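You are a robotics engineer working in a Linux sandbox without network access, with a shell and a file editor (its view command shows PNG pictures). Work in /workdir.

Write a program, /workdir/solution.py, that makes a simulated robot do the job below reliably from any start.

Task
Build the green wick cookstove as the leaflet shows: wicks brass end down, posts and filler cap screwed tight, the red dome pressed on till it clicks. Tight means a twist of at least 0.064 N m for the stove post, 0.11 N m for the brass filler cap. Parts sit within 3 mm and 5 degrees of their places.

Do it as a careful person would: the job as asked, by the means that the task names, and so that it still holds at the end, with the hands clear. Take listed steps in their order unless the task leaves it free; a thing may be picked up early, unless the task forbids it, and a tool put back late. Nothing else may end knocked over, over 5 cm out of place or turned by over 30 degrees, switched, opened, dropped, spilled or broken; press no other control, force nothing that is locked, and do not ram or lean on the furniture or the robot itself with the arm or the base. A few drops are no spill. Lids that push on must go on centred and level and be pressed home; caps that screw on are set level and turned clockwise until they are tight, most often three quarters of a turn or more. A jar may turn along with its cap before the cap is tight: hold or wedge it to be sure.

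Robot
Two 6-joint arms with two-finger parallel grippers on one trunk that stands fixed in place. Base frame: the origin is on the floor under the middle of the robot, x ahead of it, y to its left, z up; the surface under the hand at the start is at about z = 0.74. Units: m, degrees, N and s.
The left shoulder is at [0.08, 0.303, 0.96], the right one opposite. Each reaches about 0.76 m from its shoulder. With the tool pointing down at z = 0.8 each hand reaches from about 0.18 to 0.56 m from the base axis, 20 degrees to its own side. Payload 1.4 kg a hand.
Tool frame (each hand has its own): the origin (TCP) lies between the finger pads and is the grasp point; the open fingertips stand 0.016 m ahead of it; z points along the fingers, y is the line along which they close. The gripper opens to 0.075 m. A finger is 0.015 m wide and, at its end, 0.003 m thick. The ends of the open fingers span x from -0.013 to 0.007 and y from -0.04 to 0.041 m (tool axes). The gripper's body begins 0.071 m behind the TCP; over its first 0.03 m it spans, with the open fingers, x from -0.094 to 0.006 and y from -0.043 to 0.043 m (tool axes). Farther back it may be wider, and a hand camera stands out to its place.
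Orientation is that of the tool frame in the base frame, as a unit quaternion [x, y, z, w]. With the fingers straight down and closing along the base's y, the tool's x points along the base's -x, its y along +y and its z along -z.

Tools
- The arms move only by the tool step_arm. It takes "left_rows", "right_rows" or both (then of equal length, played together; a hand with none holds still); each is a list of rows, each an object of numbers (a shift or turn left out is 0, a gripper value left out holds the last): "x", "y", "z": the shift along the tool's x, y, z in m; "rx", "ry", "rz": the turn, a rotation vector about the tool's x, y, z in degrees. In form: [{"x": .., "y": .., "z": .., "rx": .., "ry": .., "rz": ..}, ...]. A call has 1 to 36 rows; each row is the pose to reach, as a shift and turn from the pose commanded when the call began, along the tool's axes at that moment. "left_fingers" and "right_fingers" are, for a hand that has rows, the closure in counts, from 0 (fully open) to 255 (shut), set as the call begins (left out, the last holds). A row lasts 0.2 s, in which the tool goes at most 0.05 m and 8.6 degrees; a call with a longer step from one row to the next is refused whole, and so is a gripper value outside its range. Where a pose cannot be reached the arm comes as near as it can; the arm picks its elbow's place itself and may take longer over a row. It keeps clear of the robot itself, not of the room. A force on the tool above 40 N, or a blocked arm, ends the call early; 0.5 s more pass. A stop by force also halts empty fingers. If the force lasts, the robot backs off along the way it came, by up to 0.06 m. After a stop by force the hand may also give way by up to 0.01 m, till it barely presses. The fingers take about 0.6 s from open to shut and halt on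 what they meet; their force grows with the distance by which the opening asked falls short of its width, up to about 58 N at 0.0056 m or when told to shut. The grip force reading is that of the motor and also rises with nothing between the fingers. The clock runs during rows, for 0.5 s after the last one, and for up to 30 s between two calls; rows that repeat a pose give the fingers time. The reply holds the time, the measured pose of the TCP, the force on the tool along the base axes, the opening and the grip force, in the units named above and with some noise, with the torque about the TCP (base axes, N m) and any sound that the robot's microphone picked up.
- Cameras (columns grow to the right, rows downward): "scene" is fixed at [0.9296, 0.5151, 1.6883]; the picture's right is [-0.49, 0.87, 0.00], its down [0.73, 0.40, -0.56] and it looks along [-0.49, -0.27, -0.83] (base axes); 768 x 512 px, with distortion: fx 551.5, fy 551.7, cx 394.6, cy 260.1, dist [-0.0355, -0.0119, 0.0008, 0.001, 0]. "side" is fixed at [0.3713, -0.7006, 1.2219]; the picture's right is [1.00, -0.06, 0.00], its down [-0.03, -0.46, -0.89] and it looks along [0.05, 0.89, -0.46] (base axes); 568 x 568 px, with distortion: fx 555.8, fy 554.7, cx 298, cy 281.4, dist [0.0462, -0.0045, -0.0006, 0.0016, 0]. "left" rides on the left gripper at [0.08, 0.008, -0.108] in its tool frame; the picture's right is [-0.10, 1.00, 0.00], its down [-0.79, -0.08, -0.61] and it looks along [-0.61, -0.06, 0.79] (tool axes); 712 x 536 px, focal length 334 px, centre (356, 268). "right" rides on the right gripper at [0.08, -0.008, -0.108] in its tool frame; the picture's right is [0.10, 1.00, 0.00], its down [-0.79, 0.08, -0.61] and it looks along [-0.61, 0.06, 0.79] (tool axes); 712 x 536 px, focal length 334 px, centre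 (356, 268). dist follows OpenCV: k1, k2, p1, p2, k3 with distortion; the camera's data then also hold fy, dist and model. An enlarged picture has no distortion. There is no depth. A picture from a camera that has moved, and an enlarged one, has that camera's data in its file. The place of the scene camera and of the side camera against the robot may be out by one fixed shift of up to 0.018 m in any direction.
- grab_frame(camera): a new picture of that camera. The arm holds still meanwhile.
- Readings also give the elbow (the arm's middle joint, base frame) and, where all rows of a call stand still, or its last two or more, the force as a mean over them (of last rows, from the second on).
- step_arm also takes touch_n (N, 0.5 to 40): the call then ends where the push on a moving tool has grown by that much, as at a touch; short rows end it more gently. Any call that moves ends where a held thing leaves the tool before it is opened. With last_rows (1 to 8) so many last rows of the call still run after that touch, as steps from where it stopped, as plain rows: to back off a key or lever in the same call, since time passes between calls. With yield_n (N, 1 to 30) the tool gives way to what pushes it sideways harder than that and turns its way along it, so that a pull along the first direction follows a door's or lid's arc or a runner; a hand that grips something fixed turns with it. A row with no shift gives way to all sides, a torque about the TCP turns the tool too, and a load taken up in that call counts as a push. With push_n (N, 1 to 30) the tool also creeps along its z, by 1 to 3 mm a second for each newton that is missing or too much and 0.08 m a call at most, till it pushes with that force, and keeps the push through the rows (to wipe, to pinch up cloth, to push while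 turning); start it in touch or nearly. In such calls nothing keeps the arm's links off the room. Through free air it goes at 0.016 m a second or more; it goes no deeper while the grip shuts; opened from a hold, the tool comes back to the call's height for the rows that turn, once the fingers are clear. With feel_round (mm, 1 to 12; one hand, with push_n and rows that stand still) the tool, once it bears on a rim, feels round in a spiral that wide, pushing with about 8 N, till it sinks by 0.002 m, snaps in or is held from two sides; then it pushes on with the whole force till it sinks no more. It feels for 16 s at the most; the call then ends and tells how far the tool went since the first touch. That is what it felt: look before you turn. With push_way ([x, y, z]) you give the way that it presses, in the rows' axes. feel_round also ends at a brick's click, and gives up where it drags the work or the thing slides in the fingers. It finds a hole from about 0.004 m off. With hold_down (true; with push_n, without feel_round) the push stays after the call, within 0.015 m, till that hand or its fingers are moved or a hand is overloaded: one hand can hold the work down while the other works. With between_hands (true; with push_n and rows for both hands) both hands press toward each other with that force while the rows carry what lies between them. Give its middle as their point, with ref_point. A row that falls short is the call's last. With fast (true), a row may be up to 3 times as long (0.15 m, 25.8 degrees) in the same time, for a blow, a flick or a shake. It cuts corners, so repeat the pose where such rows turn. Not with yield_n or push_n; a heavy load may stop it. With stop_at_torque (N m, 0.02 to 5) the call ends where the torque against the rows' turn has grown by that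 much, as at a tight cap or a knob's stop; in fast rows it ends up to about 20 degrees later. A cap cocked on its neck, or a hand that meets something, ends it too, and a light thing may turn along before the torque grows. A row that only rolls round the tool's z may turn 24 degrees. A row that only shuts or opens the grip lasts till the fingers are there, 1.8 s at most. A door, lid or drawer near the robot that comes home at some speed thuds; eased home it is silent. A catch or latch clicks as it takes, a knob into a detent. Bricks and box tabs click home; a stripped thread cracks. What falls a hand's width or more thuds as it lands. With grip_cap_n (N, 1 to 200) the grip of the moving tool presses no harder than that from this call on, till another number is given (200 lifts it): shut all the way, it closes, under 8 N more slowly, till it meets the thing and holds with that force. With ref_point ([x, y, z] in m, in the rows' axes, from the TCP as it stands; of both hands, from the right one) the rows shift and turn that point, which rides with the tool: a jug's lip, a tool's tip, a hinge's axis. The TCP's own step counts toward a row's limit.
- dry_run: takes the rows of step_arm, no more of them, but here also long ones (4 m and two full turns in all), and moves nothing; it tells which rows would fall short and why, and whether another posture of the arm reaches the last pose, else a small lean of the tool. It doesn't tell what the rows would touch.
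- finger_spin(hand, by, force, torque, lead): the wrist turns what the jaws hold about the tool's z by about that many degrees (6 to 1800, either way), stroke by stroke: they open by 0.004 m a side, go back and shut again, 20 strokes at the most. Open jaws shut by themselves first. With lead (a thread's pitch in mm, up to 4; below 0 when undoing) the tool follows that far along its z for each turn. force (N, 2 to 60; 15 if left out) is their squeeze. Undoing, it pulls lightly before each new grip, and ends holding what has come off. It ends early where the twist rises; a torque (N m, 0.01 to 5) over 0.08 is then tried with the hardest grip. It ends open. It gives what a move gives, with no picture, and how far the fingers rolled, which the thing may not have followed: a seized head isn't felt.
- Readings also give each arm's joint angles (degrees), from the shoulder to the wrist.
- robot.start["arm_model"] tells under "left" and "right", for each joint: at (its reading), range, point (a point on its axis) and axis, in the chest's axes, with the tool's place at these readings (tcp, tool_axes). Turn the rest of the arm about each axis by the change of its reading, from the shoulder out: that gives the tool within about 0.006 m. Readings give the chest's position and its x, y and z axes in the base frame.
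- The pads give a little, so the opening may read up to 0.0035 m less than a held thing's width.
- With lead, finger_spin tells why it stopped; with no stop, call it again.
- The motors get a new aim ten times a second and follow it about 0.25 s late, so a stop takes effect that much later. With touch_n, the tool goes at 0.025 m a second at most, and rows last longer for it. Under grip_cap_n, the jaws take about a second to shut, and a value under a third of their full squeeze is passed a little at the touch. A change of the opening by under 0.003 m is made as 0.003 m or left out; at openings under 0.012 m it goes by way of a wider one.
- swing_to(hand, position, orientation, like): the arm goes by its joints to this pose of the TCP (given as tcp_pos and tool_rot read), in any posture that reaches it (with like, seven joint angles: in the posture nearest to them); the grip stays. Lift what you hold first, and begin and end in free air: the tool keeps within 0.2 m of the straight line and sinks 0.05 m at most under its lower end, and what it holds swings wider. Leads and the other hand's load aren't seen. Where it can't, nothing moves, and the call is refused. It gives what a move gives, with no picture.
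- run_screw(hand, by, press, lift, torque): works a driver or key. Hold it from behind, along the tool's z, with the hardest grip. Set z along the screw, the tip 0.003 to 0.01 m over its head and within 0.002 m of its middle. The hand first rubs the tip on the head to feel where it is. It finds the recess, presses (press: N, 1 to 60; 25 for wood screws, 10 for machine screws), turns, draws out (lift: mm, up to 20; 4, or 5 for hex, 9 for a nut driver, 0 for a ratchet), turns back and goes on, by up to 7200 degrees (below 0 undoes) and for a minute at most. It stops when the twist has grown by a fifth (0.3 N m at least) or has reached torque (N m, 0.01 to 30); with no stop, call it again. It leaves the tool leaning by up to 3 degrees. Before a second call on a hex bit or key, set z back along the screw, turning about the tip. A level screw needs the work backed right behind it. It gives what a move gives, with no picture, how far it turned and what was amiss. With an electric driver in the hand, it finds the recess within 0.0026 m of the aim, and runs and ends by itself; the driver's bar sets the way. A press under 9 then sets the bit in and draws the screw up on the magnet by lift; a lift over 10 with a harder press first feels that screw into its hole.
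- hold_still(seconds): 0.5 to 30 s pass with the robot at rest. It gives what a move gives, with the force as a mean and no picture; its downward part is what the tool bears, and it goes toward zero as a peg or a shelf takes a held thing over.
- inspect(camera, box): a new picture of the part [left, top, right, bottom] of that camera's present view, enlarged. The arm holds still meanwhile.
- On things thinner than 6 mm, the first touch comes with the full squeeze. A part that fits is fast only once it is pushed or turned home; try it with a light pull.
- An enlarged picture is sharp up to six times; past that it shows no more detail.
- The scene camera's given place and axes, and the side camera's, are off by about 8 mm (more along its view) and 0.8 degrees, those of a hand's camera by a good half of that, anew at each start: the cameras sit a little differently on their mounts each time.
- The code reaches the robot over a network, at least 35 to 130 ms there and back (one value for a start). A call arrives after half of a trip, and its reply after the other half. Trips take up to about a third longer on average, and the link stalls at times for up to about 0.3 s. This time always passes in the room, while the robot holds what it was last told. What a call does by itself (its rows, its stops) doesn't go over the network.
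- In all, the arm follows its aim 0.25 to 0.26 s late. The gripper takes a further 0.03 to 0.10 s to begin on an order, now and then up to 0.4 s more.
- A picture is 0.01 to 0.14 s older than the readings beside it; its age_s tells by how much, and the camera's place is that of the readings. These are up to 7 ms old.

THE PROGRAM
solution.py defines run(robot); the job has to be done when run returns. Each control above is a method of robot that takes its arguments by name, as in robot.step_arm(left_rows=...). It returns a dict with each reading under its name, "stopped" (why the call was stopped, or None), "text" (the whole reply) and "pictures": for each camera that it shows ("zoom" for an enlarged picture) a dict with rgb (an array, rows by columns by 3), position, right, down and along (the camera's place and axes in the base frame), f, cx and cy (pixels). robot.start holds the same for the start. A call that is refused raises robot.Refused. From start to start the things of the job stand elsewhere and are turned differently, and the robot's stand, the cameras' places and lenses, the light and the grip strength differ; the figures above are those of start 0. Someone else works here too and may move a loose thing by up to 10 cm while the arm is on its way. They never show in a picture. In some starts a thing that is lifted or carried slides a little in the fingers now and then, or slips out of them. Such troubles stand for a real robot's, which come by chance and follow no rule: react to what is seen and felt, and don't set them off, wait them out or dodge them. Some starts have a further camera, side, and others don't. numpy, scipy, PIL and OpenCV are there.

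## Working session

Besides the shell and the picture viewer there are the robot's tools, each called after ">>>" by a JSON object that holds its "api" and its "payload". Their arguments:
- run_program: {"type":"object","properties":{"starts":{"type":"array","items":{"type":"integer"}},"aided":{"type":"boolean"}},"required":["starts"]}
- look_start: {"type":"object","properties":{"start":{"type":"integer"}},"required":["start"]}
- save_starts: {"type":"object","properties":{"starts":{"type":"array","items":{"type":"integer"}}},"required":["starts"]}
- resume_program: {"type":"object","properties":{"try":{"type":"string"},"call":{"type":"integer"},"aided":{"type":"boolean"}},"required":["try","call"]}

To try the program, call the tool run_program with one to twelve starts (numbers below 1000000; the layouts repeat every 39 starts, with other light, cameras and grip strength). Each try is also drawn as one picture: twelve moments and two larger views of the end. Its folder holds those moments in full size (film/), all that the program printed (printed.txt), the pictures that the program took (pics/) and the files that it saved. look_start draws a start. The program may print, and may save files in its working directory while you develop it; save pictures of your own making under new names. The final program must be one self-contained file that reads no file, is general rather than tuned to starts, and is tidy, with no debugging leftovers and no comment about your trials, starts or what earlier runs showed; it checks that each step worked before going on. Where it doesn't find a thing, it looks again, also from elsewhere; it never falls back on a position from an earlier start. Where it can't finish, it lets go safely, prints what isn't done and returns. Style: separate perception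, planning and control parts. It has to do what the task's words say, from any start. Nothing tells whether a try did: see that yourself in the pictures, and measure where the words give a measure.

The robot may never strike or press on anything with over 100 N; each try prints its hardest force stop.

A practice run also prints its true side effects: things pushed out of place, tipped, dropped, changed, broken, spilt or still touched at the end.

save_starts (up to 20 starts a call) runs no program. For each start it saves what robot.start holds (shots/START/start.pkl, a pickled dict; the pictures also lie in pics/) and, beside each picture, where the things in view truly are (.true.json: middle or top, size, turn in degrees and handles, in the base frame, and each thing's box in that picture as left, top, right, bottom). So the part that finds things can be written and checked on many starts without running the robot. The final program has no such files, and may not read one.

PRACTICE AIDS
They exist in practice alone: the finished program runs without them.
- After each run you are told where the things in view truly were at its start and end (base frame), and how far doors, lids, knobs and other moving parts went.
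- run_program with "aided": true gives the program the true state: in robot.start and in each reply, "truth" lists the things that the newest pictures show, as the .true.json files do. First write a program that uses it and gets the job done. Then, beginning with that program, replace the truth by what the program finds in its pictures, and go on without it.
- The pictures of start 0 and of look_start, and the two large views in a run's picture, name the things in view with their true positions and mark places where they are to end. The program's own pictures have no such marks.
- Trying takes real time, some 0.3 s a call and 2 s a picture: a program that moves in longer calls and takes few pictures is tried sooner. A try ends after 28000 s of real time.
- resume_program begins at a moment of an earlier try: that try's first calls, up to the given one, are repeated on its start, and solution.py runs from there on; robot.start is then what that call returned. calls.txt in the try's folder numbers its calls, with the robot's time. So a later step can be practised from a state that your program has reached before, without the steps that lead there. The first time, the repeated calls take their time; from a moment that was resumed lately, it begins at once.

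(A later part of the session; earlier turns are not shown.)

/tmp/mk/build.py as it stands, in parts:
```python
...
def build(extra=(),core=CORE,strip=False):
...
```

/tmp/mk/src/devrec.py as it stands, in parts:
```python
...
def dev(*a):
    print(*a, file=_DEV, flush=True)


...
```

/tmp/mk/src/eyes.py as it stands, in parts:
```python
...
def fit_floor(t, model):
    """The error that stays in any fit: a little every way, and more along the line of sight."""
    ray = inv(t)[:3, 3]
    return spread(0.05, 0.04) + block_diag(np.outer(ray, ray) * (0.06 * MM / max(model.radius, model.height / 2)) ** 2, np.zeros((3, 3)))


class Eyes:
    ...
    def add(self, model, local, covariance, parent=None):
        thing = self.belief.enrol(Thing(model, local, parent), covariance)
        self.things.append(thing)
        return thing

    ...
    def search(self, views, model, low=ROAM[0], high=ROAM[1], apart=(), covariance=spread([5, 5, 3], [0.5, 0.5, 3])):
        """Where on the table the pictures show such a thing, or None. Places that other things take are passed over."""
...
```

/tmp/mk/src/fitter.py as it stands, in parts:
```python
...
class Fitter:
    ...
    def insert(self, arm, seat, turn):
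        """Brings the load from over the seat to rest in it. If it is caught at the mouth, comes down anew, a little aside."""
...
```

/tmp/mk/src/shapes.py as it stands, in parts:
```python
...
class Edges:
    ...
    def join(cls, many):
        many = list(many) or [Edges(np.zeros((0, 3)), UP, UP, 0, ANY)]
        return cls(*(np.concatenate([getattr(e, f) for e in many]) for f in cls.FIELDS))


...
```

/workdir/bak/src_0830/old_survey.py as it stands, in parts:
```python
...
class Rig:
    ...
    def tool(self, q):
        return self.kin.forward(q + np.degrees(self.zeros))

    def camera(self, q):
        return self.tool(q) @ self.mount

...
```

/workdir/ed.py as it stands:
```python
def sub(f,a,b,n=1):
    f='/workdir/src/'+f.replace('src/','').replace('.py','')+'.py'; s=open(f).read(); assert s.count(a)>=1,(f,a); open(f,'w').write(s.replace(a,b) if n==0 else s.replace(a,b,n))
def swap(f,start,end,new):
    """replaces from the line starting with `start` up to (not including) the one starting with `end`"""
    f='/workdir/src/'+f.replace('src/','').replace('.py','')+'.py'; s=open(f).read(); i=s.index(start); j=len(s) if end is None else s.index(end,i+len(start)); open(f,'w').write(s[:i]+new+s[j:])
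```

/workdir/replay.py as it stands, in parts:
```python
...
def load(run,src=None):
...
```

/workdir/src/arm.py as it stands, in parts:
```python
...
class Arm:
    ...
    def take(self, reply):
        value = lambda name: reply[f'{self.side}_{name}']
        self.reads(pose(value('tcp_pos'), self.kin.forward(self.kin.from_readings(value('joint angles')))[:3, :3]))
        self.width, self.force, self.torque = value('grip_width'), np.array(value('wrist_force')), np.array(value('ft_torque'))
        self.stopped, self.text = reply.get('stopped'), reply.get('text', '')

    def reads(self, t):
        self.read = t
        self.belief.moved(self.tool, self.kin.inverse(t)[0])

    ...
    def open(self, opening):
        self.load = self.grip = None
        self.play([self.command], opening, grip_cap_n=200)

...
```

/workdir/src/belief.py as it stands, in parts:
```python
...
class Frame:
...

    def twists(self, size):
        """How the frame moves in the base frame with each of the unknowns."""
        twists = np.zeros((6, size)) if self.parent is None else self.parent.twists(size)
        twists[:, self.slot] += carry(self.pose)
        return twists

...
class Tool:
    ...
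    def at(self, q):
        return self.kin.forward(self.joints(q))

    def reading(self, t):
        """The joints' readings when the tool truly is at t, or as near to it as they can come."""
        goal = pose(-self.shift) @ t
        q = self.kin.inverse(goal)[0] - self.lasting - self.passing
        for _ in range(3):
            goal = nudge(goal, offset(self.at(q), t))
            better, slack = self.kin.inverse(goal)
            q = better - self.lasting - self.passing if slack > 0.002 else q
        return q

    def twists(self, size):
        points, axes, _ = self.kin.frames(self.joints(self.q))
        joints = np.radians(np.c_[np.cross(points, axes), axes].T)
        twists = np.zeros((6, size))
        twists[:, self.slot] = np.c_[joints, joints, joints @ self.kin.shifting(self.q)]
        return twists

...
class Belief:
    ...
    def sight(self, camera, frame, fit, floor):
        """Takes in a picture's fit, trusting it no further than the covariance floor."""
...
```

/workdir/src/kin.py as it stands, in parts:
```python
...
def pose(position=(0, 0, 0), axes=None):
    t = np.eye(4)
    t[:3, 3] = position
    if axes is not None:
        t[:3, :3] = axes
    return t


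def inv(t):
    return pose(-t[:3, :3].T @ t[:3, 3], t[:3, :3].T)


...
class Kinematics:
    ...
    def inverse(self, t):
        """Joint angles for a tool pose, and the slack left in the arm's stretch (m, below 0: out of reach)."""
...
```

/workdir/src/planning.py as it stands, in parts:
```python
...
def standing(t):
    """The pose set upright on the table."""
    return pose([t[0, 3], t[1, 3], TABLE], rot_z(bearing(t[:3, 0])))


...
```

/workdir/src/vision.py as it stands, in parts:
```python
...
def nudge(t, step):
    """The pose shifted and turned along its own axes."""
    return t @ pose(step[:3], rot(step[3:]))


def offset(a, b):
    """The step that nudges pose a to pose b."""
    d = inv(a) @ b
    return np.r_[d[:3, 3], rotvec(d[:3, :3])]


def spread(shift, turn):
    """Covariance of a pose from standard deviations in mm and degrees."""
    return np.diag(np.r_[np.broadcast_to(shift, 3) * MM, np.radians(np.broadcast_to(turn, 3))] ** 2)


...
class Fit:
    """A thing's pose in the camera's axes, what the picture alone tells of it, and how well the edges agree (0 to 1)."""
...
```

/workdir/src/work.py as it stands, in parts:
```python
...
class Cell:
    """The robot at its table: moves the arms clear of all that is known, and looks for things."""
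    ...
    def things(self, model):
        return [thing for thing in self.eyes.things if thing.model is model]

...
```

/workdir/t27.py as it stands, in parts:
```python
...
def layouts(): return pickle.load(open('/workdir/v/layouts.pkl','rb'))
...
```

```bash
cd /workdir; python - <<'E'
from ed import *
swap('belief','        goal = pose(-self.shift) @ t\n','    def twists(self, size):\n        points','''        goal, tried = pose(-self.shift) @ t, []
        for _ in range(4):
            q, slack = self.kin.inverse(goal)
            q -= self.lasting + self.passing
            miss = offset(self.at(q), t)
            tried.append((np.linalg.norm(miss[:3]) if slack > 0.002 else np.inf, q))
            goal = nudge(goal, miss)
        return min(tried, key=lambda option: option[0])[1]

''')
E
cat > t57.py <<'E'
# replays the survey of a run open loop through the present filter: same pictures, same order
import replay,numpy as np,sys,pickle,os
sys.path.insert(0,'/workdir'); from build import build
run=os.path.abspath(sys.argv[1]); open('/tmp/cur.py','w').write(build())
S,r=replay.load(run,'/tmp/cur.py'); S.debug=lambda *a:None; S.U=np.r_[[1e3]*3,[57.3]*3]
np.set_printoptions(precision=1,suppress=True,linewidth=200)
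log=pickle.load(open(run+'/log.pkl','rb')); L=pickle.load(open('/workdir/v/layouts.pkl','rb'))[int(run.split('start')[1])%39]
import re
m=re.search(r'\[(\d+) [^\]]*\] TOWED',open(run+'/dev.txt').read()); stop=int(m[1])-12 if m else 1e9
c=S.Cell(r); arms={a.side:a for a in c.arms}; things={}; n=0; out=[]
for nm,kw,rep,p in log:
    if nm!='note':
        n+=1
        if n>stop: break
        if p: d=list(p.values())[0]; a=arms[kw['camera']]; a.reads(S.pose(d['position'],np.array([d['right'],d['down'],d['along']]).T)@S.inv(a.mount))
        else:
            for a in c.arms:
                if a.side+'_rows' in kw: a.take(rep)
    elif kw=='observe' and rep['score']>.6 and rep['name'] in('tank','wick block','post block'):
        a=min(c.arms,key=lambda a:np.linalg.norm(a.camera.pose[:3,3]-rep['camera'][:3,3])); nm=rep['name']; model={'tank':S.TANK,'wick block':S.WICK_BLOCK,'post block':S.POST_BLOCK}[nm]
        if nm not in things: things[nm]=c.eyes.add(model,S.standing(a.camera.pose@rep['fit']),S.spread([25,25,.5],[.1,.1,5]))
        th=things[nm]; inn=((a.camera.pose@rep['fit'])-th.pose)[:3,3]*1e3; old=((rep['camera']@rep['fit'])-rep['camera']@rep['expect'])[:3,3]*1e3
        info=np.linalg.inv(S.spread(.15,.1)); f=S.Fit(rep['fit'],score=1,count=100); f.information=info; f.pull=np.zeros(6)
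        c.belief.sight(a.camera,th,f,S.fit_floor(f.pose,model)); out.append((a.side[0],nm,a.kin.inverse(a.read)[1]*1e3,inn,old,(th.pose-L[nm])[:3,3]*1e3))
for o in out[:10]: print(*o[:2],'%.0f'%o[2],*o[3:])
print('rms new',np.sqrt(np.mean([o[3]**2 for o in out[8:]],0)),'old',np.sqrt(np.mean([o[4]**2 for o in out[8:]],0)),len(out))
for o in sorted(out[8:],key=lambda o:-np.linalg.norm(o[4]))[:6]: print('  ',*o[:2],'%.0f'%o[2],*o[3:])
for a in c.arms: print(a.side,a.tool.lasting,a.tool.shift*1e3,S.offset(a.mount,a.camera.local)*S.U)
print({k:(t.pose-L[k])[:3,3]*1e3 for k,t in things.items()})
E
grep -n "class Fit" -A16 src/vision.py; for r in 032_start12 029_start3 029_start4; do echo $r; python t57.py runs/$r; done
```

```text
111:class Fit:
112-    """A thing's pose in the camera's axes, what the picture alone tells of it, and how well the edges agree (0 to 1)."""
113-
114-    def __init__(self, t, information=np.zeros((6, 6)), pull=np.zeros(6), score=0.0, count=0):
115-        self.pose, self.information, self.pull, self.score, self.count = t, information, pull, score, count
116-        self.good = score > GOOD_FIT
117-
118-
119-def refine(picture, solids, start, covariance, others=(), blur=(4.0, 2.5, 1.5, 1.0, 0.7), prior=None):
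120-    """Pulls a model's edges onto the picture's, trusting ever nearer edges only. The outline may show a little too wide,
121-    and more so at the top than at the foot or the other way round."""
122-    t, prior = start, start if prior is None else prior
123-    facet = 0.15 * MM * picture.f / np.linalg.norm(start[:3, 3])
124-    belief = block_diag(np.linalg.inv(covariance), (0.2 + facet / 3) ** -2, 0.25 ** -2)
125-    for width in np.hypot(blur, 0.6 * facet):
126-        edges = visible_edges(picture, solids, t, others)
127-        if len(edges) < 8:
032_start12
l tank 66 [ 0.   0.  16.1] [ -7.9 -13.   16.1] [ 0.1 -0.1  0. ]
l tank 36 [ 0.4 -4.7  1. ] [-0.5 -3.   1.2] [ 5.  -1.6  0. ]
l tank 161 [0.6 0.  1.6] [0.4 0.9 1.5] [ 4.8 -0.6  0. ]
l tank 37 [-2.3  0.3 -0.8] [ 0.7  0.2 -0.8] [4.1 0.4 0. ]
r tank 11 [-0.2  6.6 13.7] [15.2  1.1 13.7] [ 1.9 -2.3  0. ]
r tank 7 [-1.   1.5 -0.6] [-0.6  1.8 -0. ] [ 1.9 -1.8  0. ]
r tank 88 [-3.7 -2.7 -5.9] [-5.1 -3.9 -6.3] [ 2.3 -1.   0. ]
r tank 14 [3.7 0.5 3.7] [3.9 0.7 3.6] [ 2.4 -1.   0. ]
l tank 21 [ 1.6 -0.4  1.8] [ 3.  -3.9  2.8] [ 2.8 -1.2  0. ]
r tank 114 [ 2.9 -0.7  2.4] [1.1 1.  2.5] [ 2.3 -1.8  0.1]
rms new [0.9 0.7 0.8] old [1.1 2.  1.2] 28
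   l tank 20 [1.  1.2 0.4] [0.7 6.1 0.2] [ 2.9 -2.2  0.4]
   l tank 21 [ 1.6 -0.4  1.8] [ 3.  -3.9  2.8] [ 2.8 -1.2  0. ]
   l post block 124 [0. 0. 1.] [ 1.3 -4.3  1.7] [ 9.2 -8.1 -0.3]
   l tank 12 [1.6 1.9 1. ] [ 0.9 -1.4  3.1] [ 2.8 -2.2  0.1]
   r tank 114 [ 2.9 -0.7  2.4] [1.1 1.  2.5] [ 2.3 -1.8  0.1]
   l tank 30 [-0.7 -2.2  0.6] [-1.4 -2.   0.5] [ 2.6 -1.9  0.1]
left [-0.4  0.3  0.2  3.9  2.  -0.2] [17.8 -5.4 -1.6] [ 0.6  1.1  3.3  0.   0.  -0. ]
right [-0.1  0.2  0.2  2.  -0.1  2.8] [ 9.9  2.6 -1.1] [ 0.3  2.   4.   0.3  0.1 -0. ]
{'tank': array([ 2.8, -2.2,  0.4]), 'post block': array([ 9.1, -8.1, -0.3])}
029_start3
l tank 29 [0.  0.  2.8] [ -7.4 -11.1   2.8] [ 2.9 -4.2  0. ]
l tank 26 [-0.   3.9 -0.2] [-1.9 -0.  -0.9] [ 1.3 -2.1  0. ]
l tank 181 [1.3 0.5 2.1] [1.5 1.2 1.7] [ 1.3 -1.4  0. ]
l tank 28 [-1.7  1.7 -1.5] [ 0.6  2.  -1.6] [ 0.8 -0.4 -0. ]
r tank 74 [-6.9  3.2 -1.4] [-2.3 -1.2 -1.5] [ 0.5 -0.4 -0. ]
r tank 9 [-4.6 -0.1 -3.1] [-4.4  0.9 -4.6] [-0.1 -1.3 -0. ]
r tank 55 [ 1.3 -0.2  2.2] [ 1.5 -0.2  2.4] [-0.3 -1.3 -0. ]
r tank 10 [2.1 3.  3.2] [-0.8  0.8  2.8] [ 0.5  0.2 -0. ]
l tank 55 [ 1.  -1.5  0.9] [-0.8 -1.1 -0.1] [ 0.7 -0.  -0. ]
rms new [1.  1.5 0.9] old [0.8 1.1 0.1] 9
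   l tank 55 [ 1.  -1.5  0.9] [-0.8 -1.1 -0.1] [ 0.7 -0.  -0. ]
left [-0.2 -0.   0.3  0.9  1.4 -0.3] [ 5.6 -2.6  1. ] [ 1.8 -2.3 -2.  -0.1 -0.1 -0.1]
right [-0.1  0.4 -0.1 -0.2 -0.7  1.6] [-1.8  3.9  1.2] [-2.7  1.  -0.9 -0.1 -0.2 -0.1]
{'tank': array([ 0.7, -0. , -0. ])}
029_start4
l tank 9 [0.  0.  3.3] [ -6.3 -11.2   3.3] [ 1.4 -2.8  0. ]
l tank 33 [-0.8  1.5  0.4] [0.1 1.2 0.2] [ 1.2 -1.8  0. ]
l tank 158 [0.7 0.7 0.7] [0.3 0.7 1. ] [ 1.3 -1.2  0. ]
l tank 32 [ 1.5  1.7 -0.9] [ 1.   1.4 -1. ] [ 2.1 -0.3  0. ]
r tank 41 [-3.6  9.5  5.8] [-1.  10.1  5.7] [ 1.7 -0.6  0. ]
r tank 19 [-0.1 -0.4 -1.2] [-0.5  0.6 -0.9] [ 1.5 -0.5  0. ]
r tank 120 [0.9 0.3 1. ] [ 0.6 -0.4  1.8] [ 1.7 -0.5  0. ]
r tank 20 [-1.1  3.9  0.9] [-0.6  2.6  0.6] [ 2.1 -0.1  0. ]
l tank 26 [ 1.9 -0.9  1.2] [ 0.5 -1.3  2.2] [ 2.1 -0.4  0. ]
l tank 33 [-0.9 -2.  -0.4] [-1.  -2.  -0.4] [ 2.5 -0.7 -0. ]
rms new [1.5 1.5 0.9] old [0.8 1.7 1.6] 10
   l tank 26 [ 1.9 -0.9  1.2] [ 0.5 -1.3  2.2] [ 2.1 -0.4  0. ]
   l tank 33 [-0.9 -2.  -0.4] [-1.  -2.  -0.4] [ 2.5 -0.7 -0. ]
left [0.  0.2 0.2 0.6 0.1 1.7] [3.4 1.  1.3] [-0.8 -2.5  0.6 -0.2 -0.1 -0.1]
right [-0.1  0.1  0.1  1.5 -1.2  2.3] [ 6.9  5.3 -0.6] [ 0.1 -0.1  0.6 -0.3 -0.  -0.1]
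{'tank': array([ 2.5, -0.7, -0. ])}
```

```bash
cd /workdir; cat src/exp22.py; grep -v " obs " runs/030_start12/dev.txt | tail -22 | cut -c1-260; grep -h "FOUND AGAIN\|WIDE\|TROUBLE" runs/02[4-9]*/dev.txt runs/03*/dev.txt | cut -c1-150; tail -3 runs/029_start3/dev.txt | cut -c1-200
```

```text
def test(robot):
    cell = Cell(robot)
    left = cell.arms[0]
    cell.park(cell.arms[1])
    cell.surveyed = True
    def where(word):
        return next((t for t in REC.truth if word in t['name']), None)
    T = {m: cell.eyes.add(m, pose([*where(w)['centre'][:2], TABLE]), STANDING) for m, w in ((SHIELD, 'shield'), (OUTER, 'outer'), (TANK, 'tank'), (INNER, 'inner'))}
    for part, word in ((T[SHIELD], 'shield'), (T[OUTER], 'outer')) * 2:
        g = Grip([(0, s * part.model.radius / MM, part.model.height / MM - 14, 0) for s in (1, -1)], 2.5, 50, 58, EDGE)
        cost, poses = cell.reach(left, [part]).carry(g, [(part.pose, 0.12)])
        if cost == np.inf:
            dev('cannot', word); continue
        t = poses[0]
        left.go(raised(left.pose, max(0, 1.0 - left.pose[2, 3]) + .001), raised(t, 0.12), t, opening=0.05, rest=1)
        left.shut(g)
        def note(tag):
            robot.grab_frame(camera='left'); w = where(word)
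            dev(word, tag, 'w%.1f' % (left.width * 1e3), left.stopped, [l for l in extra(left)], w and (apply(inv(left.pose), w['centre']) * 1e3, w['tilt']))
        left.go(raised(t, 0.13), pace=0.02); note('up')
        left.go(pose([-0.12, -0.1, 0.15]) @ t, pose([-0.2, 0.05, 0.15]) @ t, raised(t, 0.13), rest=1); note('back')
        left.go(t, pace=0.02); left.open(0.05); left.go(raised(t, 0.13)); note('off')
        w = where(word)
        if w: part.local = pose([*w['centre'][:2], TABLE])
shield up w3.4 None [] (array([29.25, 56.06, 23.27]), 2)
shield back w3.4 None [] (array([42.49, 56.66, 28.17]), 0)
shield off w49.8 None [] (array([124.36,  54.21, 116.83]), 0)
outer up w2.7 None [] (array([22.01, 40.12, 24.55]), 4)
outer back w2.7 None [] (array([29.84, 37.37, 29.41]), 4)
outer off w49.8 None [] (array([ 96.66,  34.56, 128.98]), 0)
shield up w3.0 None [] (array([ 37.87, -59.57,  33.9 ]), 3)
shield back w3.0 None [] (array([ 58.01, -57.35,  45.09]), 5)
shield off w50.5 None [] (array([114.04, -60.39, 127.25]), 0)
outer up w2.7 None [] (array([ 32.54, -47.58,  32.61]), 2)
outer back w2.7 None [] (array([ 51.81, -45.98,  42.98]), 4)
outer off w49.8 None [] (array([ 94.94, -49.21, 137.62]), 0)
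[66 27 202] TROUBLE the tank is not where it should be
[70 29 211] FOUND AGAIN tank [457.14  68.56] [469.39  62.83]
[73 30 217] WIDE tank 0.46
[73 30 217] TROUBLE the post has moved
[78 30 224] TROUBLE the tank is not where it should be
[82 31 232] FOUND AGAIN tank [450.59  71.6 ] [473.56  63.04]
[85 32 237] TROUBLE the post has moved
[90 32 244] TROUBLE the tank is not where it should be
[94 34 253] FOUND AGAIN tank [454.67  70.19] [472.19  66.71]
[40 25 137] TROUBLE there is no way for the right arm
[43 26 146] TROUBLE there is no way for the right arm
[46 26 153] TROUBLE there is no way for the right arm
[49 27 160] TROUBLE there is no way for the right arm
[52 27 168] TROUBLE there is no way for the right arm
[100 53 294] FOUND AGAIN tank [427.1   61.14] [427.37  63.57]
[79 44 260] FOUND AGAIN tank [517.69 133.11] [520.36 117.22]
[290 75 791] TROUBLE the fingers missed the heat shield
[304 75 816] TROUBLE the fingers missed the heat shield
[321 76 842] TROUBLE the fingers missed the heat shield
[418 88 1065] TROUBLE the heat shield does not go into its place
[507 100 1262] FOUND AGAIN pot ring [ 700.   -155.63] [ 718.14 -188.46]
[537 103 1334] TROUBLE the pot ring is not where it should be
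[542 103 1345] FOUND AGAIN pot ring [ 715.65 -225.21] [ 700.   -155.63]
[558 105 1392] FOUND AGAIN pot ring [ 625.51 -191.84] [ 643.63 -153.62]
[74 53 254] FOUND AGAIN tank [423.43 -16.2 ] [425.64 -19.32]
[218 97 815] WIDE heat shield 0.63
[103 52 303] FOUND AGAIN tank [495.2   48.15] [496.21  45.62]
[164 66 564] WIDE tank 0.38
TROUBLE the tank has moved
[103 47 329] FOUND AGAIN tank [436.33  20.  ] [434.39  18.19]
[486 103 1280] TROUBLE the inner sleeve is not where it should be
[489 103 1287] FOUND AGAIN inner sleeve [519.82 505.96] [440.15 513.64]
[962 148 2744] TROUBLE the heat shield slipped out of the fingers
[966 148 2749] FOUND AGAIN heat shield [565.49 388.43] [570.62 383.1 ]
[80 45 258] FOUND AGAIN tank [441.81  11.83] [442.99   5.11]
[526 106 1346] WIDE outer sleeve 0.45
[589 115 1507] TROUBLE the post is not where it should be
[33 42 132] TROUBLE the flame spreader is not where it should be
[37 42 141] FOUND AGAIN flame spreader [395.55 102.57] [369.86  18.79]
[85 50 230] FOUND AGAIN tank [438.68  49.56] [438.59  44.31]
[33 41 135] TROUBLE the flame spreader is not where it should be
[37 41 143] FOUND AGAIN flame spreader [408.98 163.79] [359.48 232.8 ]
[145 56 350] FOUND AGAIN tank [439.74 148.6 ] [439.2  148.61]
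[156 60 370] TROUBLE the post is not where it should be
[1029 157 2866] obs post f908 score 0.83 n53 [ 0.12 -0.15 -0.41 -0.04  0.01 -0.  ]
[1029 157 2866] SEATED pot ring True [ 0.47 -0.66  0.12]
[1029 157 2866] truth [('green stove tank', [0.438, 0.018, 0.792], -98.0, 0), ('black pot ring', [0.438, 0.019, 0.95], -98.0, 0)]
```

```bash
cd /workdir; cat src/finding.py; sed -n 95,200p src/vision.py
```

```text
from belief import *
from parts import *

CELL = 2 * MM


def ramp(value, low, high):
    return np.clip((value - low) / (high - low), 0, 1)


def circle(radius, count=48):
    """Points round a circle (mm), each with the direction of its normal (degrees)."""
    return [(*polar(radius, a), a) for a in np.arange(count) * 360 / count]


def rectangle(length, width):
    return ([(x, side * width / 2, 90) for x in np.linspace(-0.45, 0.45, 14) * length for side in (-1, 1)]
            + [(side * length / 2, y, 0) for y in np.linspace(-0.4, 0.4, 8) * width for side in (-1, 1)])


# Colours go by brightness, redness and blueness against the table's, all as logarithms.
COLOURS = {'green': lambda l, r, b: ramp(-r, 0.2, 0.4),
           'red': lambda l, r, b: ramp(r, 0.35, 0.6) * ramp(b, -0.1, 0.05),
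           'brass': lambda l, r, b: ramp(-b, 0.1, 0.4) * ramp(r, -0.25, -0.1),
           'wood': lambda l, r, b: ramp(r, 0.07, 0.17) * ramp(-b, -0.1, 0.0),
           'black': lambda l, r, b: ramp(b - l, 0.3, 0.8) * ramp(r, -0.4, -0.25),
           'steel': lambda l, r, b: ramp(b, 0.03, 0.15) * ramp(r, -0.35, -0.22) * ramp(l, -0.8, -0.5),
           'dull': lambda l, r, b: ramp(-l, 0.0, 0.35) * ramp(r, -0.3, -0.15) * ramp(-b, -0.25, -0.15),
           'table': lambda l, r, b: ramp(-np.hypot(r, b), -0.16, -0.08) * ramp(-abs(l), -0.7, -0.4)}


class Mark:
    """What gives a thing away from above: a level outline at some height (mm), its colour inside and the table round it."""

    def __init__(self, height, outline, colour, inside, around, turns=(0,)):
        self.height, self.colour, self.turns = height * MM, colour, turns
        self.outline, self.inside, self.around = (np.array(points, float) for points in (outline, inside, around))


MARKS = {TANK: Mark(52, circle(111), 'green', circle(100), circle(135)),
         SHIELD: Mark(95, circle(59.4), 'green', circle(55), circle(72)),
         OUTER: Mark(80, circle(46.2), 'dull', circle(41), circle(58)),
         INNER: Mark(65, circle(28.7), 'dull', circle(24), circle(40)),
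         SPREADER: Mark(9.5, circle(31), 'steel', circle(23), circle(40)),
         CAP: Mark(13, circle(14.1, 24), 'brass', circle(10, 12), circle(26, 24)),
         DOME: Mark(13, circle(10.5, 24), 'red', circle(5, 8), circle(24, 24)),
         RING: Mark(3, circle(105) + circle(68, 32), 'black', circle(75) + circle(97), circle(118) + circle(40)),
         WICK_BLOCK: Mark(35.8, rectangle(150, 84), 'wood', rectangle(134, 68), rectangle(180, 114), range(0, 180, 4)),
         POST_BLOCK: Mark(35, rectangle(150, 62), 'wood', rectangle(134, 46), rectangle(180, 92), range(0, 180, 4))}


class View:
    """A picture with the camera's pose in the base frame and the bodies, in the camera's axes, that ride in front of it."""

    def __init__(self, picture, camera, screens=(), frame=None):
        self.picture, self.camera, self.screens, self.frame = picture, camera, list(screens), frame
        self.mask = np.ones(picture.rgb.shape[:2], np.float32)
        for solids, t in self.screens:
            for corners in (apply(t, s.corners) for s in solids):
                cv2.fillConvexPoly(self.mask, cv2.convexHull(np.clip(picture.pixels(corners), -3e4, 3e4).astype(np.int32)), 0.0)

    def look_down(self, xs, ys, height):
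        """The picture laid onto a level plane, and where it shows that plane."""
        x, y = np.meshgrid(xs, ys)
        points = apply(inv(self.camera), np.stack([x, y, np.full_like(x, TABLE + height)], axis=-1))
        pixels = self.picture.pixels(points)
        seen = self.picture.inside(pixels) * (points[..., 2] > 0.03) * self.picture.sample(pixels, self.mask)
        return self.picture.sample(pixels), seen.astype(np.float32)

    @cached_property
    def table_colour(self):
        image, seen = self.look_down(np.arange(0.3, 0.85, 0.005), np.arange(-0.45, 0.7, 0.005), 0)
        logs = np.log(image[seen > 0.5] + 8)
        hue = np.c_[logs[:, 0] - logs[:, 1], logs[:, 2] - logs[:, 1]]
        weight = (hue[:, 0] > -0.05) * (hue[:, 0] < 0.35) * (hue[:, 1] < -0.12) * ramp(logs[:, 1], 4.0, 4.5) + 1e-6
        middle = np.array([0.12, -0.3])
        for width in (0.15, 0.08, 0.05, 0.04):
            near = weight * np.exp(-0.5 * np.sum((hue - middle) ** 2, axis=1) / width ** 2) + 1e-12
            middle = near @ hue / near.sum()
        return near @ logs / near.sum()

    def colour(self, name, rgb):
        logs = np.log(rgb + 8) - self.table_colour
        return COLOURS[name](logs.mean(axis=-1), logs[..., 0] - logs[..., 1], logs[..., 2] - logs[..., 1]).astype(np.float32)


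def propose(view, mark, low, high, keep=5):
    """The likeliest places (likeness, pose) of a thing standing on the table between the corners low and high."""
    pad = int(np.abs(mark.around[:, :2]).max() * 1.45 * MM / CELL)
    xs, ys = (np.arange(a - pad * CELL, b + pad * CELL, CELL) for a, b in zip(low, high))
    image, seen = view.look_down(xs, ys, mark.height)
    logs = np.log(image + 12)
    slope_x, slope_y = (cv2.Sobel(logs, cv2.CV_32F, *order, scale=1 / 8) for order in ((1, 0), (0, 1)))
    steps = []
    for a in np.radians(np.arange(0, 180, 15)):
        across, along = (np.linalg.norm(u * slope_x + v * slope_y, axis=2) for u, v in ((np.cos(a), np.sin(a)), (-np.sin(a), np.cos(a))))
        size = np.maximum(across - along, 0).astype(np.float32)
        steps.append(cv2.dilate(size / (size + 0.06) * seen, np.ones((3, 3))) + 0.25 * (1 - seen))
    inside, around = (view.colour(name, image) * seen + 0.3 * (1 - seen) for name in (mark.colour, 'table'))

    def gather(points, turn, layer):
        cells = np.round(points[:, :2] @ rot_z(turn)[:2, :2].T * MM / CELL).astype(int) + pad
        return sum(layer(normal + turn)[j:j + len(ys) - 2 * pad, i:i + len(xs) - 2 * pad] for (i, j), normal in zip(cells, points[:, 2])) / len(points)

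    best, best_turn = 0, 0
    for turn in mark.turns:
        likeness = (gather(mark.outline, turn, lambda a: steps[round(a / 15) % 12]) * (0.15 + gather(mark.inside, turn, lambda a: inside))
                    * (0.15 + np.minimum(gather(mark.around, turn, lambda a: around), 0.55)))
        best, best_turn = np.maximum(best, likeness), np.where(likeness > best, turn, best_turn)
    peaks = np.argwhere(best == cv2.dilate(best, np.ones((13, 13))))
    peaks = peaks[np.argsort(-best[tuple(peaks.T)])[:keep]]
    return [(best[j, i], pose([xs[i + pad], ys[j + pad], TABLE], rot_z(best_turn[j, i]))) for j, i in peaks]
    p = edges.point
    push = np.c_[normal, -np.sum(normal * p[:, :2], axis=1) / p[:, 2]] * (picture.f / p[:, 2:])
    return np.c_[push @ t[:3, :3], np.cross(p - t[:3, 3], push) @ t[:3, :3]]


def edge_candidates(picture, edges, reach, count=4):
    """The offsets of the strongest steps along each normal, and how much each is to be believed."""
    c = picture.contrast(edges, reach)
    before, mid, after = c[:, :-2], c[:, 1:-1], c[:, 2:]
    peak = np.where((mid >= before) & (mid > after) & (mid > 1.5), mid, 0)
    best = np.argsort(-peak, axis=1)[:, :count]
    place = np.arange(-reach, reach + 1) + 0.5 * (before - after) / np.minimum(before - 2 * mid + after, -1e-6)
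    strength = np.take_along_axis(peak, best, 1)
    return np.where(strength > 0, np.take_along_axis(place, best, 1), 0), strength ** 2 / (strength ** 2 + 5.0 ** 2)


class Fit:
    """A thing's pose in the camera's axes, what the picture alone tells of it, and how well the edges agree (0 to 1)."""

    def __init__(self, t, information=np.zeros((6, 6)), pull=np.zeros(6), score=0.0, count=0):
        self.pose, self.information, self.pull, self.score, self.count = t, information, pull, score, count
        self.good = score > GOOD_FIT


def refine(picture, solids, start, covariance, others=(), blur=(4.0, 2.5, 1.5, 1.0, 0.7), prior=None):
    """Pulls a model's edges onto the picture's, trusting ever nearer edges only. The outline may show a little too wide,
    and more so at the top than at the foot or the other way round."""
    t, prior = start, start if prior is None else prior
    facet = 0.15 * MM * picture.f / np.linalg.norm(start[:3, 3])
    belief = block_diag(np.linalg.inv(covariance), (0.2 + facet / 3) ** -2, 0.25 ** -2)
    for width in np.hypot(blur, 0.6 * facet):
        edges = visible_edges(picture, solids, t, others)
        if len(edges) < 8:
            return Fit(start)
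        place, trust = edge_candidates(picture, edges, int(np.ceil(2.5 * width)) + 1)
        height = edges.point @ t[:3, 2]
        rates = np.c_[edge_rates(picture, edges, picture.normals(edges), t), np.ones(len(edges)), (height - height.mean()) / (height.std() + 0.01)]
        share = edges.weight / (0.8 * width) ** 2 * min(1.0, 120.0 / len(edges))
        step, away = np.zeros(8), np.r_[offset(prior, t), 0, 0]
        for _ in range(6):
            miss = place - (rates @ step)[:, None]
            near = trust * np.exp(-0.5 * (miss / width) ** 2)
            weight = near / (near.sum(axis=1, keepdims=True) + 0.15) * share[:, None]
            normal = rates.T @ (rates * weight.sum(axis=1)[:, None])
            step = np.linalg.solve(normal + belief, rates.T @ np.sum(weight * place, axis=1) - belief @ away)
        t = nudge(t, step[:6])
    score = np.average((trust * np.exp(-0.5 * miss ** 2 / (1.2 ** 2 + facet ** 2))).max(axis=1), weights=edges.weight)
    information = normal[:6, :6] - normal[:6, 6:] @ np.linalg.solve((normal + belief)[6:, 6:], normal[6:, :6])
    return Fit(t, information, (belief @ (away + step))[:6], score, len(edges))


def step_size(picture, spots, normal, step, stride, image=None):
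    """How clearly (0 to 1) the picture steps across these spots."""
    inward = picture.sample(spots - stride * normal, image) - picture.sample(spots + stride * normal, image)
    grey = inward.mean(axis=-1, keepdims=True)
    size = np.sqrt(np.sum(grey ** 2 + 4 * (inward - grey) ** 2, axis=-1) / 3)
    size *= np.where(np.sum(inward * step, axis=-1) < 0, 0.2, 1.0) * picture.inside(spots)
    return size / (size + 15)


def slide(picture, edges, t, reach, keep=2):
    """The poses, swung about the camera by up to reach pixels, at which the model's edges lie best on the picture's."""
    edges = edges[::len(edges) // 250 + 1]
    stride = max(1.5, reach / 24)
    grid = np.arange(-reach, reach + 0.1, stride)
    shifts = np.stack(np.meshgrid(grid, grid), axis=-1)
    at = picture.pixels(edges.point)
    soft = cv2.GaussianBlur(picture.smooth, (0, 0), 0.7 * stride)
    total = (step_size(picture, at + shifts[:, :, None], picture.normals(edges), edges.step, stride, soft) @ edges.weight).astype(np.float32)
    peaks = np.argwhere(total == cv2.dilate(total, np.ones((5, 5))))
    peaks = peaks[np.argsort(-total[tuple(peaks.T)])[:keep]]
    middle = at.mean(axis=0)
    return [pose(axes=rot(np.cross(unit(picture.rays(middle)), unit(picture.rays(middle + shifts[tuple(p)]))))) @ t for p in peaks]


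def match(picture, solids, t, covariance, others=()):
    """The best fit of a model that is expected at pose t, give or take the covariance. Right there a fair fit is good enough."""
    edges = visible_edges(picture, solids, t, others)
    if len(edges) < 8:
        return Fit(t)
    rates = edge_rates(picture, edges, picture.normals(edges), t)
    doubt = np.percentile(np.sqrt(np.sum(rates @ covariance * rates, axis=1)), 80)
    starts = [t] + (slide(picture, edges, t, min(3 * doubt + 3, 140)) if doubt > 1.5 else [])
    widest = np.clip(doubt / 2, 2.5, 9.0)
    blur = np.geomspace(widest, 0.7, int(np.log(widest / 0.7) / 0.42) + 1)
    surprise = lambda fit: offset(t, fit.pose) @ np.linalg.solve(covariance, offset(t, fit.pose))
    best = max((refine(picture, solids, start, 2 * covariance, others, blur, t) for start in starts), key=lambda fit: fit.score - 0.004 * surprise(fit))
    best.good |= best.score > FAIR_FIT and surprise(best) < 9
    return best


def best_turns(picture, details, t, turns, others=()):
    """The turns of a thing about its axis, best first, by how well its details lie on the picture's edges."""
    def clarity(turn):
        edges = visible_edges(picture, details, t @ pose(axes=rot_z(turn)), others, gap=3.0)
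        return np.sum(edges.weight * (step_size(picture, picture.pixels(edges.point), picture.normals(edges), edges.step, 1.8) - 0.3))
    return sorted(turns, key=clarity, reverse=True)
```

```bash
cd /workdir; cat mouth.py | head -20; python - <<'E'
import re,glob,numpy as np
for f in ['runs/029_start3/dev.txt','runs/029_start4/dev.txt','runs/032_start6/dev.txt','runs/032_start12/dev.txt','runs/027_start21/dev.txt','runs/027_start0/dev.txt']:
    cur=None; out=[]
    for l in open(f):
        m=re.search(r'PLAN (.*?) (left|right) \S+ (\d+)',l)
        if m:
            if out: print(cur,' '.join(out[:14]))
            cur='%s %s%s'%(m[1][:8],m[2][0],m[3]); out=[]
        m=re.search(r'drop \S+ miss \[(.*?)\] F \[(.*?)\]',l)
        if m: a=np.array(m[1].split(),float); F=np.array(m[2].split(),float); out.append('%.0f:%.1f'%(a[2],F[2]))
    print(cur,' '.join(out[:14])); print()
E
```

```text
import sys,re,glob
for run in sys.argv[1:]:
    for f in sorted(glob.glob(f'runs/{run}*/dev.txt')):
        print('==',f); line=''
        for l in open(f):
            m=re.match(r'\[(\d+) \d+ \d+\] (.*)',l)
            if not m: continue
            n,r=m.groups()
            if r.startswith('PLAN'): line=n+' '+r[5:]+': '
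            elif r.startswith('drop'):
                v=[float(x) for x in re.findall(r'-?\d+\.?\d*',r.split('w')[0])]
                if v[3]<32: line+=' (%.1f,%.1f,%.1f|%.0f)'%(v[1],v[2],v[3],v[8])
            elif r.startswith('SEATED') or r.startswith('TROUBLE'):
                if 'wick' not in line: print(line,r)
                line=''
red dome l20 51:0.4 21:-0.3 11:0.2 7:0.4 3:-0.8 2:-0.3 1:-0.5 -0:4.1
filler c l16 51:0.7 22:1.1 12:0.5 7:0.3 3:-0.3 2:1.7 1:6.4
red dome l24 29:-0.2 18:-0.2 18:-1.2 15:0.0 12:-0.1 11:-0.6 9:0.8 8:0.8 6:0.6 3:-0.3 1:1.7 1:7.3
filler c l20 33:-0.8 25:0.3 18:0.8 17:0.5 14:-0.9 13:0.0 12:0.3 10:0.1 8:0.9 4:6.3
wick l20 59:0.6 52:1.2 52:-0.6 46:0.2 46:-1.0 46:0.5 44:-1.2 42:0.5 26:0.4 11:0.2 0:0.6 -0:2.1 -1:5.6
wick l20 57:0.1 52:1.0 49:0.0 50:-1.0 46:1.1 42:0.3 26:0.4 12:0.2 0:5.8
wick l20 57:-0.1 54:-0.4 51:0.8 48:-0.9 47:0.0 45:0.2 42:-0.4 29:-0.1 12:0.3 0:7.8
wick l16 58:0.6 54:0.2 51:0.2 48:0.8 48:0.1 50:-1.2 47:-0.1 46:-0.5 43:-1.0 28:0.2 11:0.3 -0:7.8
wick l16 62:0.4 50:0.5 50:0.9 47:-0.4 46:0.1 44:1.0 41:0.1 25:-0.2 12:1.0 -0:9.7
wick l16 55:1.4 55:-0.7 52:0.3 49:1.1 46:0.3 45:0.4 43:0.7 28:0.8 15:0.3 -0:9.1
wick l20 56:0.2 53:0.5 51:-0.8 49:0.2 48:0.1 47:-0.8 46:0.3 44:-0.1 42:0.8 26:0.0 10:0.8 -1:6.1
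wick l16 57:0.1 53:0.3 48:0.7 48:0.3 47:0.1 43:-0.8 28:0.7 13:0.3 0:5.6
inner sl l20 53:0.5 41:-0.3 38:-0.4 36:-0.8 32:-0.3 32:-0.7 30:-2.5 26:0.1 11:-0.2 1:0.5 -0:3.1
flame sp l16 26:-0.2 21:0.6 14:-0.2 12:0.2 9:0.1 7:0.4 4:-0.2 1:-0.8 -1:3.9
outer sl l40 83:-1.2 52:-0.2 42:-0.9 38:0.1 36:-0.1 33:-1.2 29:-0.9 28:-0.6 26:-1.3 11:-0.9 -0:6.2
post r32 30:0.4 24:-0.4 19:-0.7 18:-0.2 17:-0.3 13:0.1 12:0.3 10:-0.6 8:-2.5 2:1.9 1:2.0 0:1.0
post r24 35:-1.0 23:-0.2 18:-0.8 15:-0.1 13:0.0 14:-1.5 14:1.6 13:-0.7 10:2.6 11:-1.0 7:0.3 3:3.8
post r16 35:-0.1 23:0.4 18:0.5 16:-0.2 14:-0.8 12:-0.8 11:3.5 7:-0.8 3:3.5
heat shi l28 88:-3.2 57:-1.4 30:-1.6 17:-1.4 12:-2.9 11:-2.3 8:-1.4 7:-1.7 2:-1.0 -0:1.3
pot ring r36 33:-1.8 26:-3.3 22:-2.2 21:-3.5 17:-1.4 12:-1.2 10:-3.6 1:-2.4 -1:-3.2 -1:2.4

flame sp l16 52:0.6 21:0.3 13:-0.3 7:0.2 4:-0.5 2:-0.8 0:2.6 -0:8.2
red dome r24 33:-0.1 20:0.5 16:1.0 15:0.9 13:0.3 10:0.4 8:0.3 7:1.0 4:0.6 2:0.5 1:5.0
filler c r24 33:-0.2 24:0.1 18:0.9 16:0.0 13:-0.1 13:-0.2 9:-0.1 4:1.9 4:6.4
wick l24 58:0.3 54:-0.7 48:0.3 48:0.2 48:0.8 46:0.4 46:-0.3 44:0.5 42:-0.9 26:-0.2 11:0.1 0:2.3 -0:5.7
wick l20 57:0.3 52:0.4 50:0.8 47:0.1 45:0.2 42:0.6 30:-0.3 13:0.3 1:0.6 -0:4.4
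wick l20 58:-0.5 52:0.9 51:0.3 45:-0.2 44:0.2 39:0.5 24:0.5 10:1.0 0:2.3 -0:2.3 -1:7.6
wick l20 57:0.5 53:0.2 51:1.3 46:-0.3 48:0.8 49:0.0 45:1.2 43:0.4 28:-0.1 13:0.7 -0:6.8
wick l16 60:-0.2 52:0.0 49:-0.1 48:0.4 45:0.1 42:0.4 28:0.4 14:-0.6 -0:6.5
wick l16 56:0.0 55:-0.8 49:0.3 47:-0.7 45:0.6 44:-0.1 41:-0.1 27:0.9 11:0.9 0:4.9
wick l20 56:0.4 55:-0.6 53:-0.4 48:0.9 48:0.0 48:0.9 47:-0.4 44:-0.1 43:-0.1 26:-0.1 10:0.5 0:6.1
wick l16 58:0.2 52:0.1 49:0.1 45:-0.2 43:0.3 30:1.0 13:0.8 -0:4.7
inner sl l20 49:0.5 41:-0.6 38:-0.4 35:0.5 33:-0.5 32:-0.3 30:-1.0 26:-0.2 12:-0.1 -0:2.0 -0:2.7
flame sp l20 28:0.7 20:-0.1 14:0.1 11:-0.1 9:-1.7 9:-1.0 5:-0.1 -0:-0.8 -1:2.5 -1:6.2
outer sl l24 82:-0.8 53:-0.6 42:-0.9 39:-2.1 35:-0.9 35:-0.6 33:-1.9 30:-0.6 28:-1.2 27:-1.0 8:-0.2 1:-0.7 -0:1.1 -1:6.2
post r32 32:-0.3 25:-0.4 18:-1.8 16:-0.1 14:-1.2 8:0.0 3:2.2

inner sl l28 47:0.1 43:-0.3 38:0.6 34:-0.5 35:-1.1 32:0.0 27:-0.3 14:0.5 -0:-0.4 -1:0.3 -1:3.2
outer sl l36 79:-0.4 52:-1.3 45:0.0 39:0.0 36:-0.2 34:-0.5 30:-0.7 28:-0.5 26:-1.4 10:-0.7 -0:2.7
post l36 32:-0.2 25:0.0 18:0.6 13:0.8 10:-3.7 9:2.2 9:-0.1 7:6.9 9:10.1 9:9.8 9:10.4 9:10.7 9:9.4 8:3.7
heat shi l40 83:-0.7 58:-0.8 28:-1.2 20:-1.4 13:-2.1 11:-1.7 7:-1.1 4:-1.9 3:-2.4 1:-1.1 0:1.7

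inner sl l28 42:-1.4 37:-0.1 35:-0.5 36:-1.2 33:-0.3 29:-0.4 28:-0.9 25:-0.2 8:0.6 -1:1.0 0:-0.5 -2:-1.0 -2:-0.5 -2:1.9
outer sl l32 82:0.4 51:0.3 42:-0.8 39:-1.2 35:0.0 33:-1.1 31:-0.3 28:-0.1 24:-0.8 9:-0.8 -0:-0.6 1:-2.2 -1:-0.5 -2:3.5
post l44 28:-0.8 23:-0.9 18:-1.1 16:-1.1 15:-0.7 12:0.4 9:-0.5 7:4.0 9:3.2 8:3.7 8:-1.5 7:3.7 6:1.8 7:-0.1

flame sp l24 44:0.1 12:0.7 6:-0.8 2:-1.3 1:0.0 0:1.3 -0:7.3
post r28 20:0.5 22:-1.7 21:-0.2 15:-1.1 15:-1.1 12:0.3 11:5.7 9:-0.1 3:5.1
post l20 52:-0.2 24:-0.2 21:0.2 16:-0.8 14:-1.2 12:-0.5 10:-0.6 7:-0.7 4:-0.9 2:3.0
post l40 25:-0.4 22:-0.2 21:-1.3 17:-0.1 17:-0.6 13:-1.3 10:-0.5 8:-0.1 3:1.6 3:4.9
post r28 50:-0.9 23:-0.6 18:0.2 18:-2.0 15:-0.5 11:1.4 11:-0.6 11:5.7 12:2.1 11:2.7 11:8.8 11:4.0 11:3.1 11:3.7
heat shi l48 46:-1.8 11:-1.2 7:-0.7 5:-0.7 1:-1.6 1:-0.3 1:-1.9 1:1.6 -0:1.3 -1:3.2
heat shi l36 109:-1.2 78:-1.6 48:-1.4 21:-1.5 13:-2.7 9:-3.1 9:-1.9 5:-1.3 4:0.9 4:3.7 4:0.8 4:5.7 5:1.6 5:0.4
red dome r20 42:-0.1 12:0.5 6:0.5 3:-0.4 1:-0.1 -0:5.2
pot ring r48 43:-2.5 12:-2.4 5:-2.7 4:-2.6 3:-3.6 -0:-0.1 -1:3.1
pot ring r44 21:-1.1 19:-3.7 15:-4.1 13:-2.2 11:-2.8 1:-1.8 0:-3.7 0:-4.1 -0:-1.0 0:1.9

red dome r16 42:0.1 12:0.7 7:0.4 4:0.9 2:0.4 0:0.3 -2:7.5
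filler c l16 42:-0.5 13:0.6 7:0.7 3:0.7 1:0.1 -0:7.1
post l32 56:-0.7 25:-0.1 19:-0.7 18:-0.7 15:0.0 11:0.0 9:-1.2 7:-1.1 3:3.7
post r24 53:-2.7 22:-0.5 20:0.0 16:0.4 13:0.2 11:0.6 9:-1.7 2:0.5 2:3.3
post r16 53:-1.0 25:-0.3 19:-0.6 17:-1.0 12:-0.9 11:-0.1 8:-0.7 2:1.7 2:4.2
heat shi l24 107:-1.2 79:-1.8 48:-1.1 20:-2.0 13:-2.2 10:-2.2 8:-1.7 5:-1.2 4:-1.2 1:-1.9 0:-1.3 -1:-0.1 -1:4.5
pot ring r20 23:-2.2 21:-0.7 18:-0.6 16:-1.7 14:-2.6 10:-1.8 0:-2.3 -1:-2.2 -1:2.0
```

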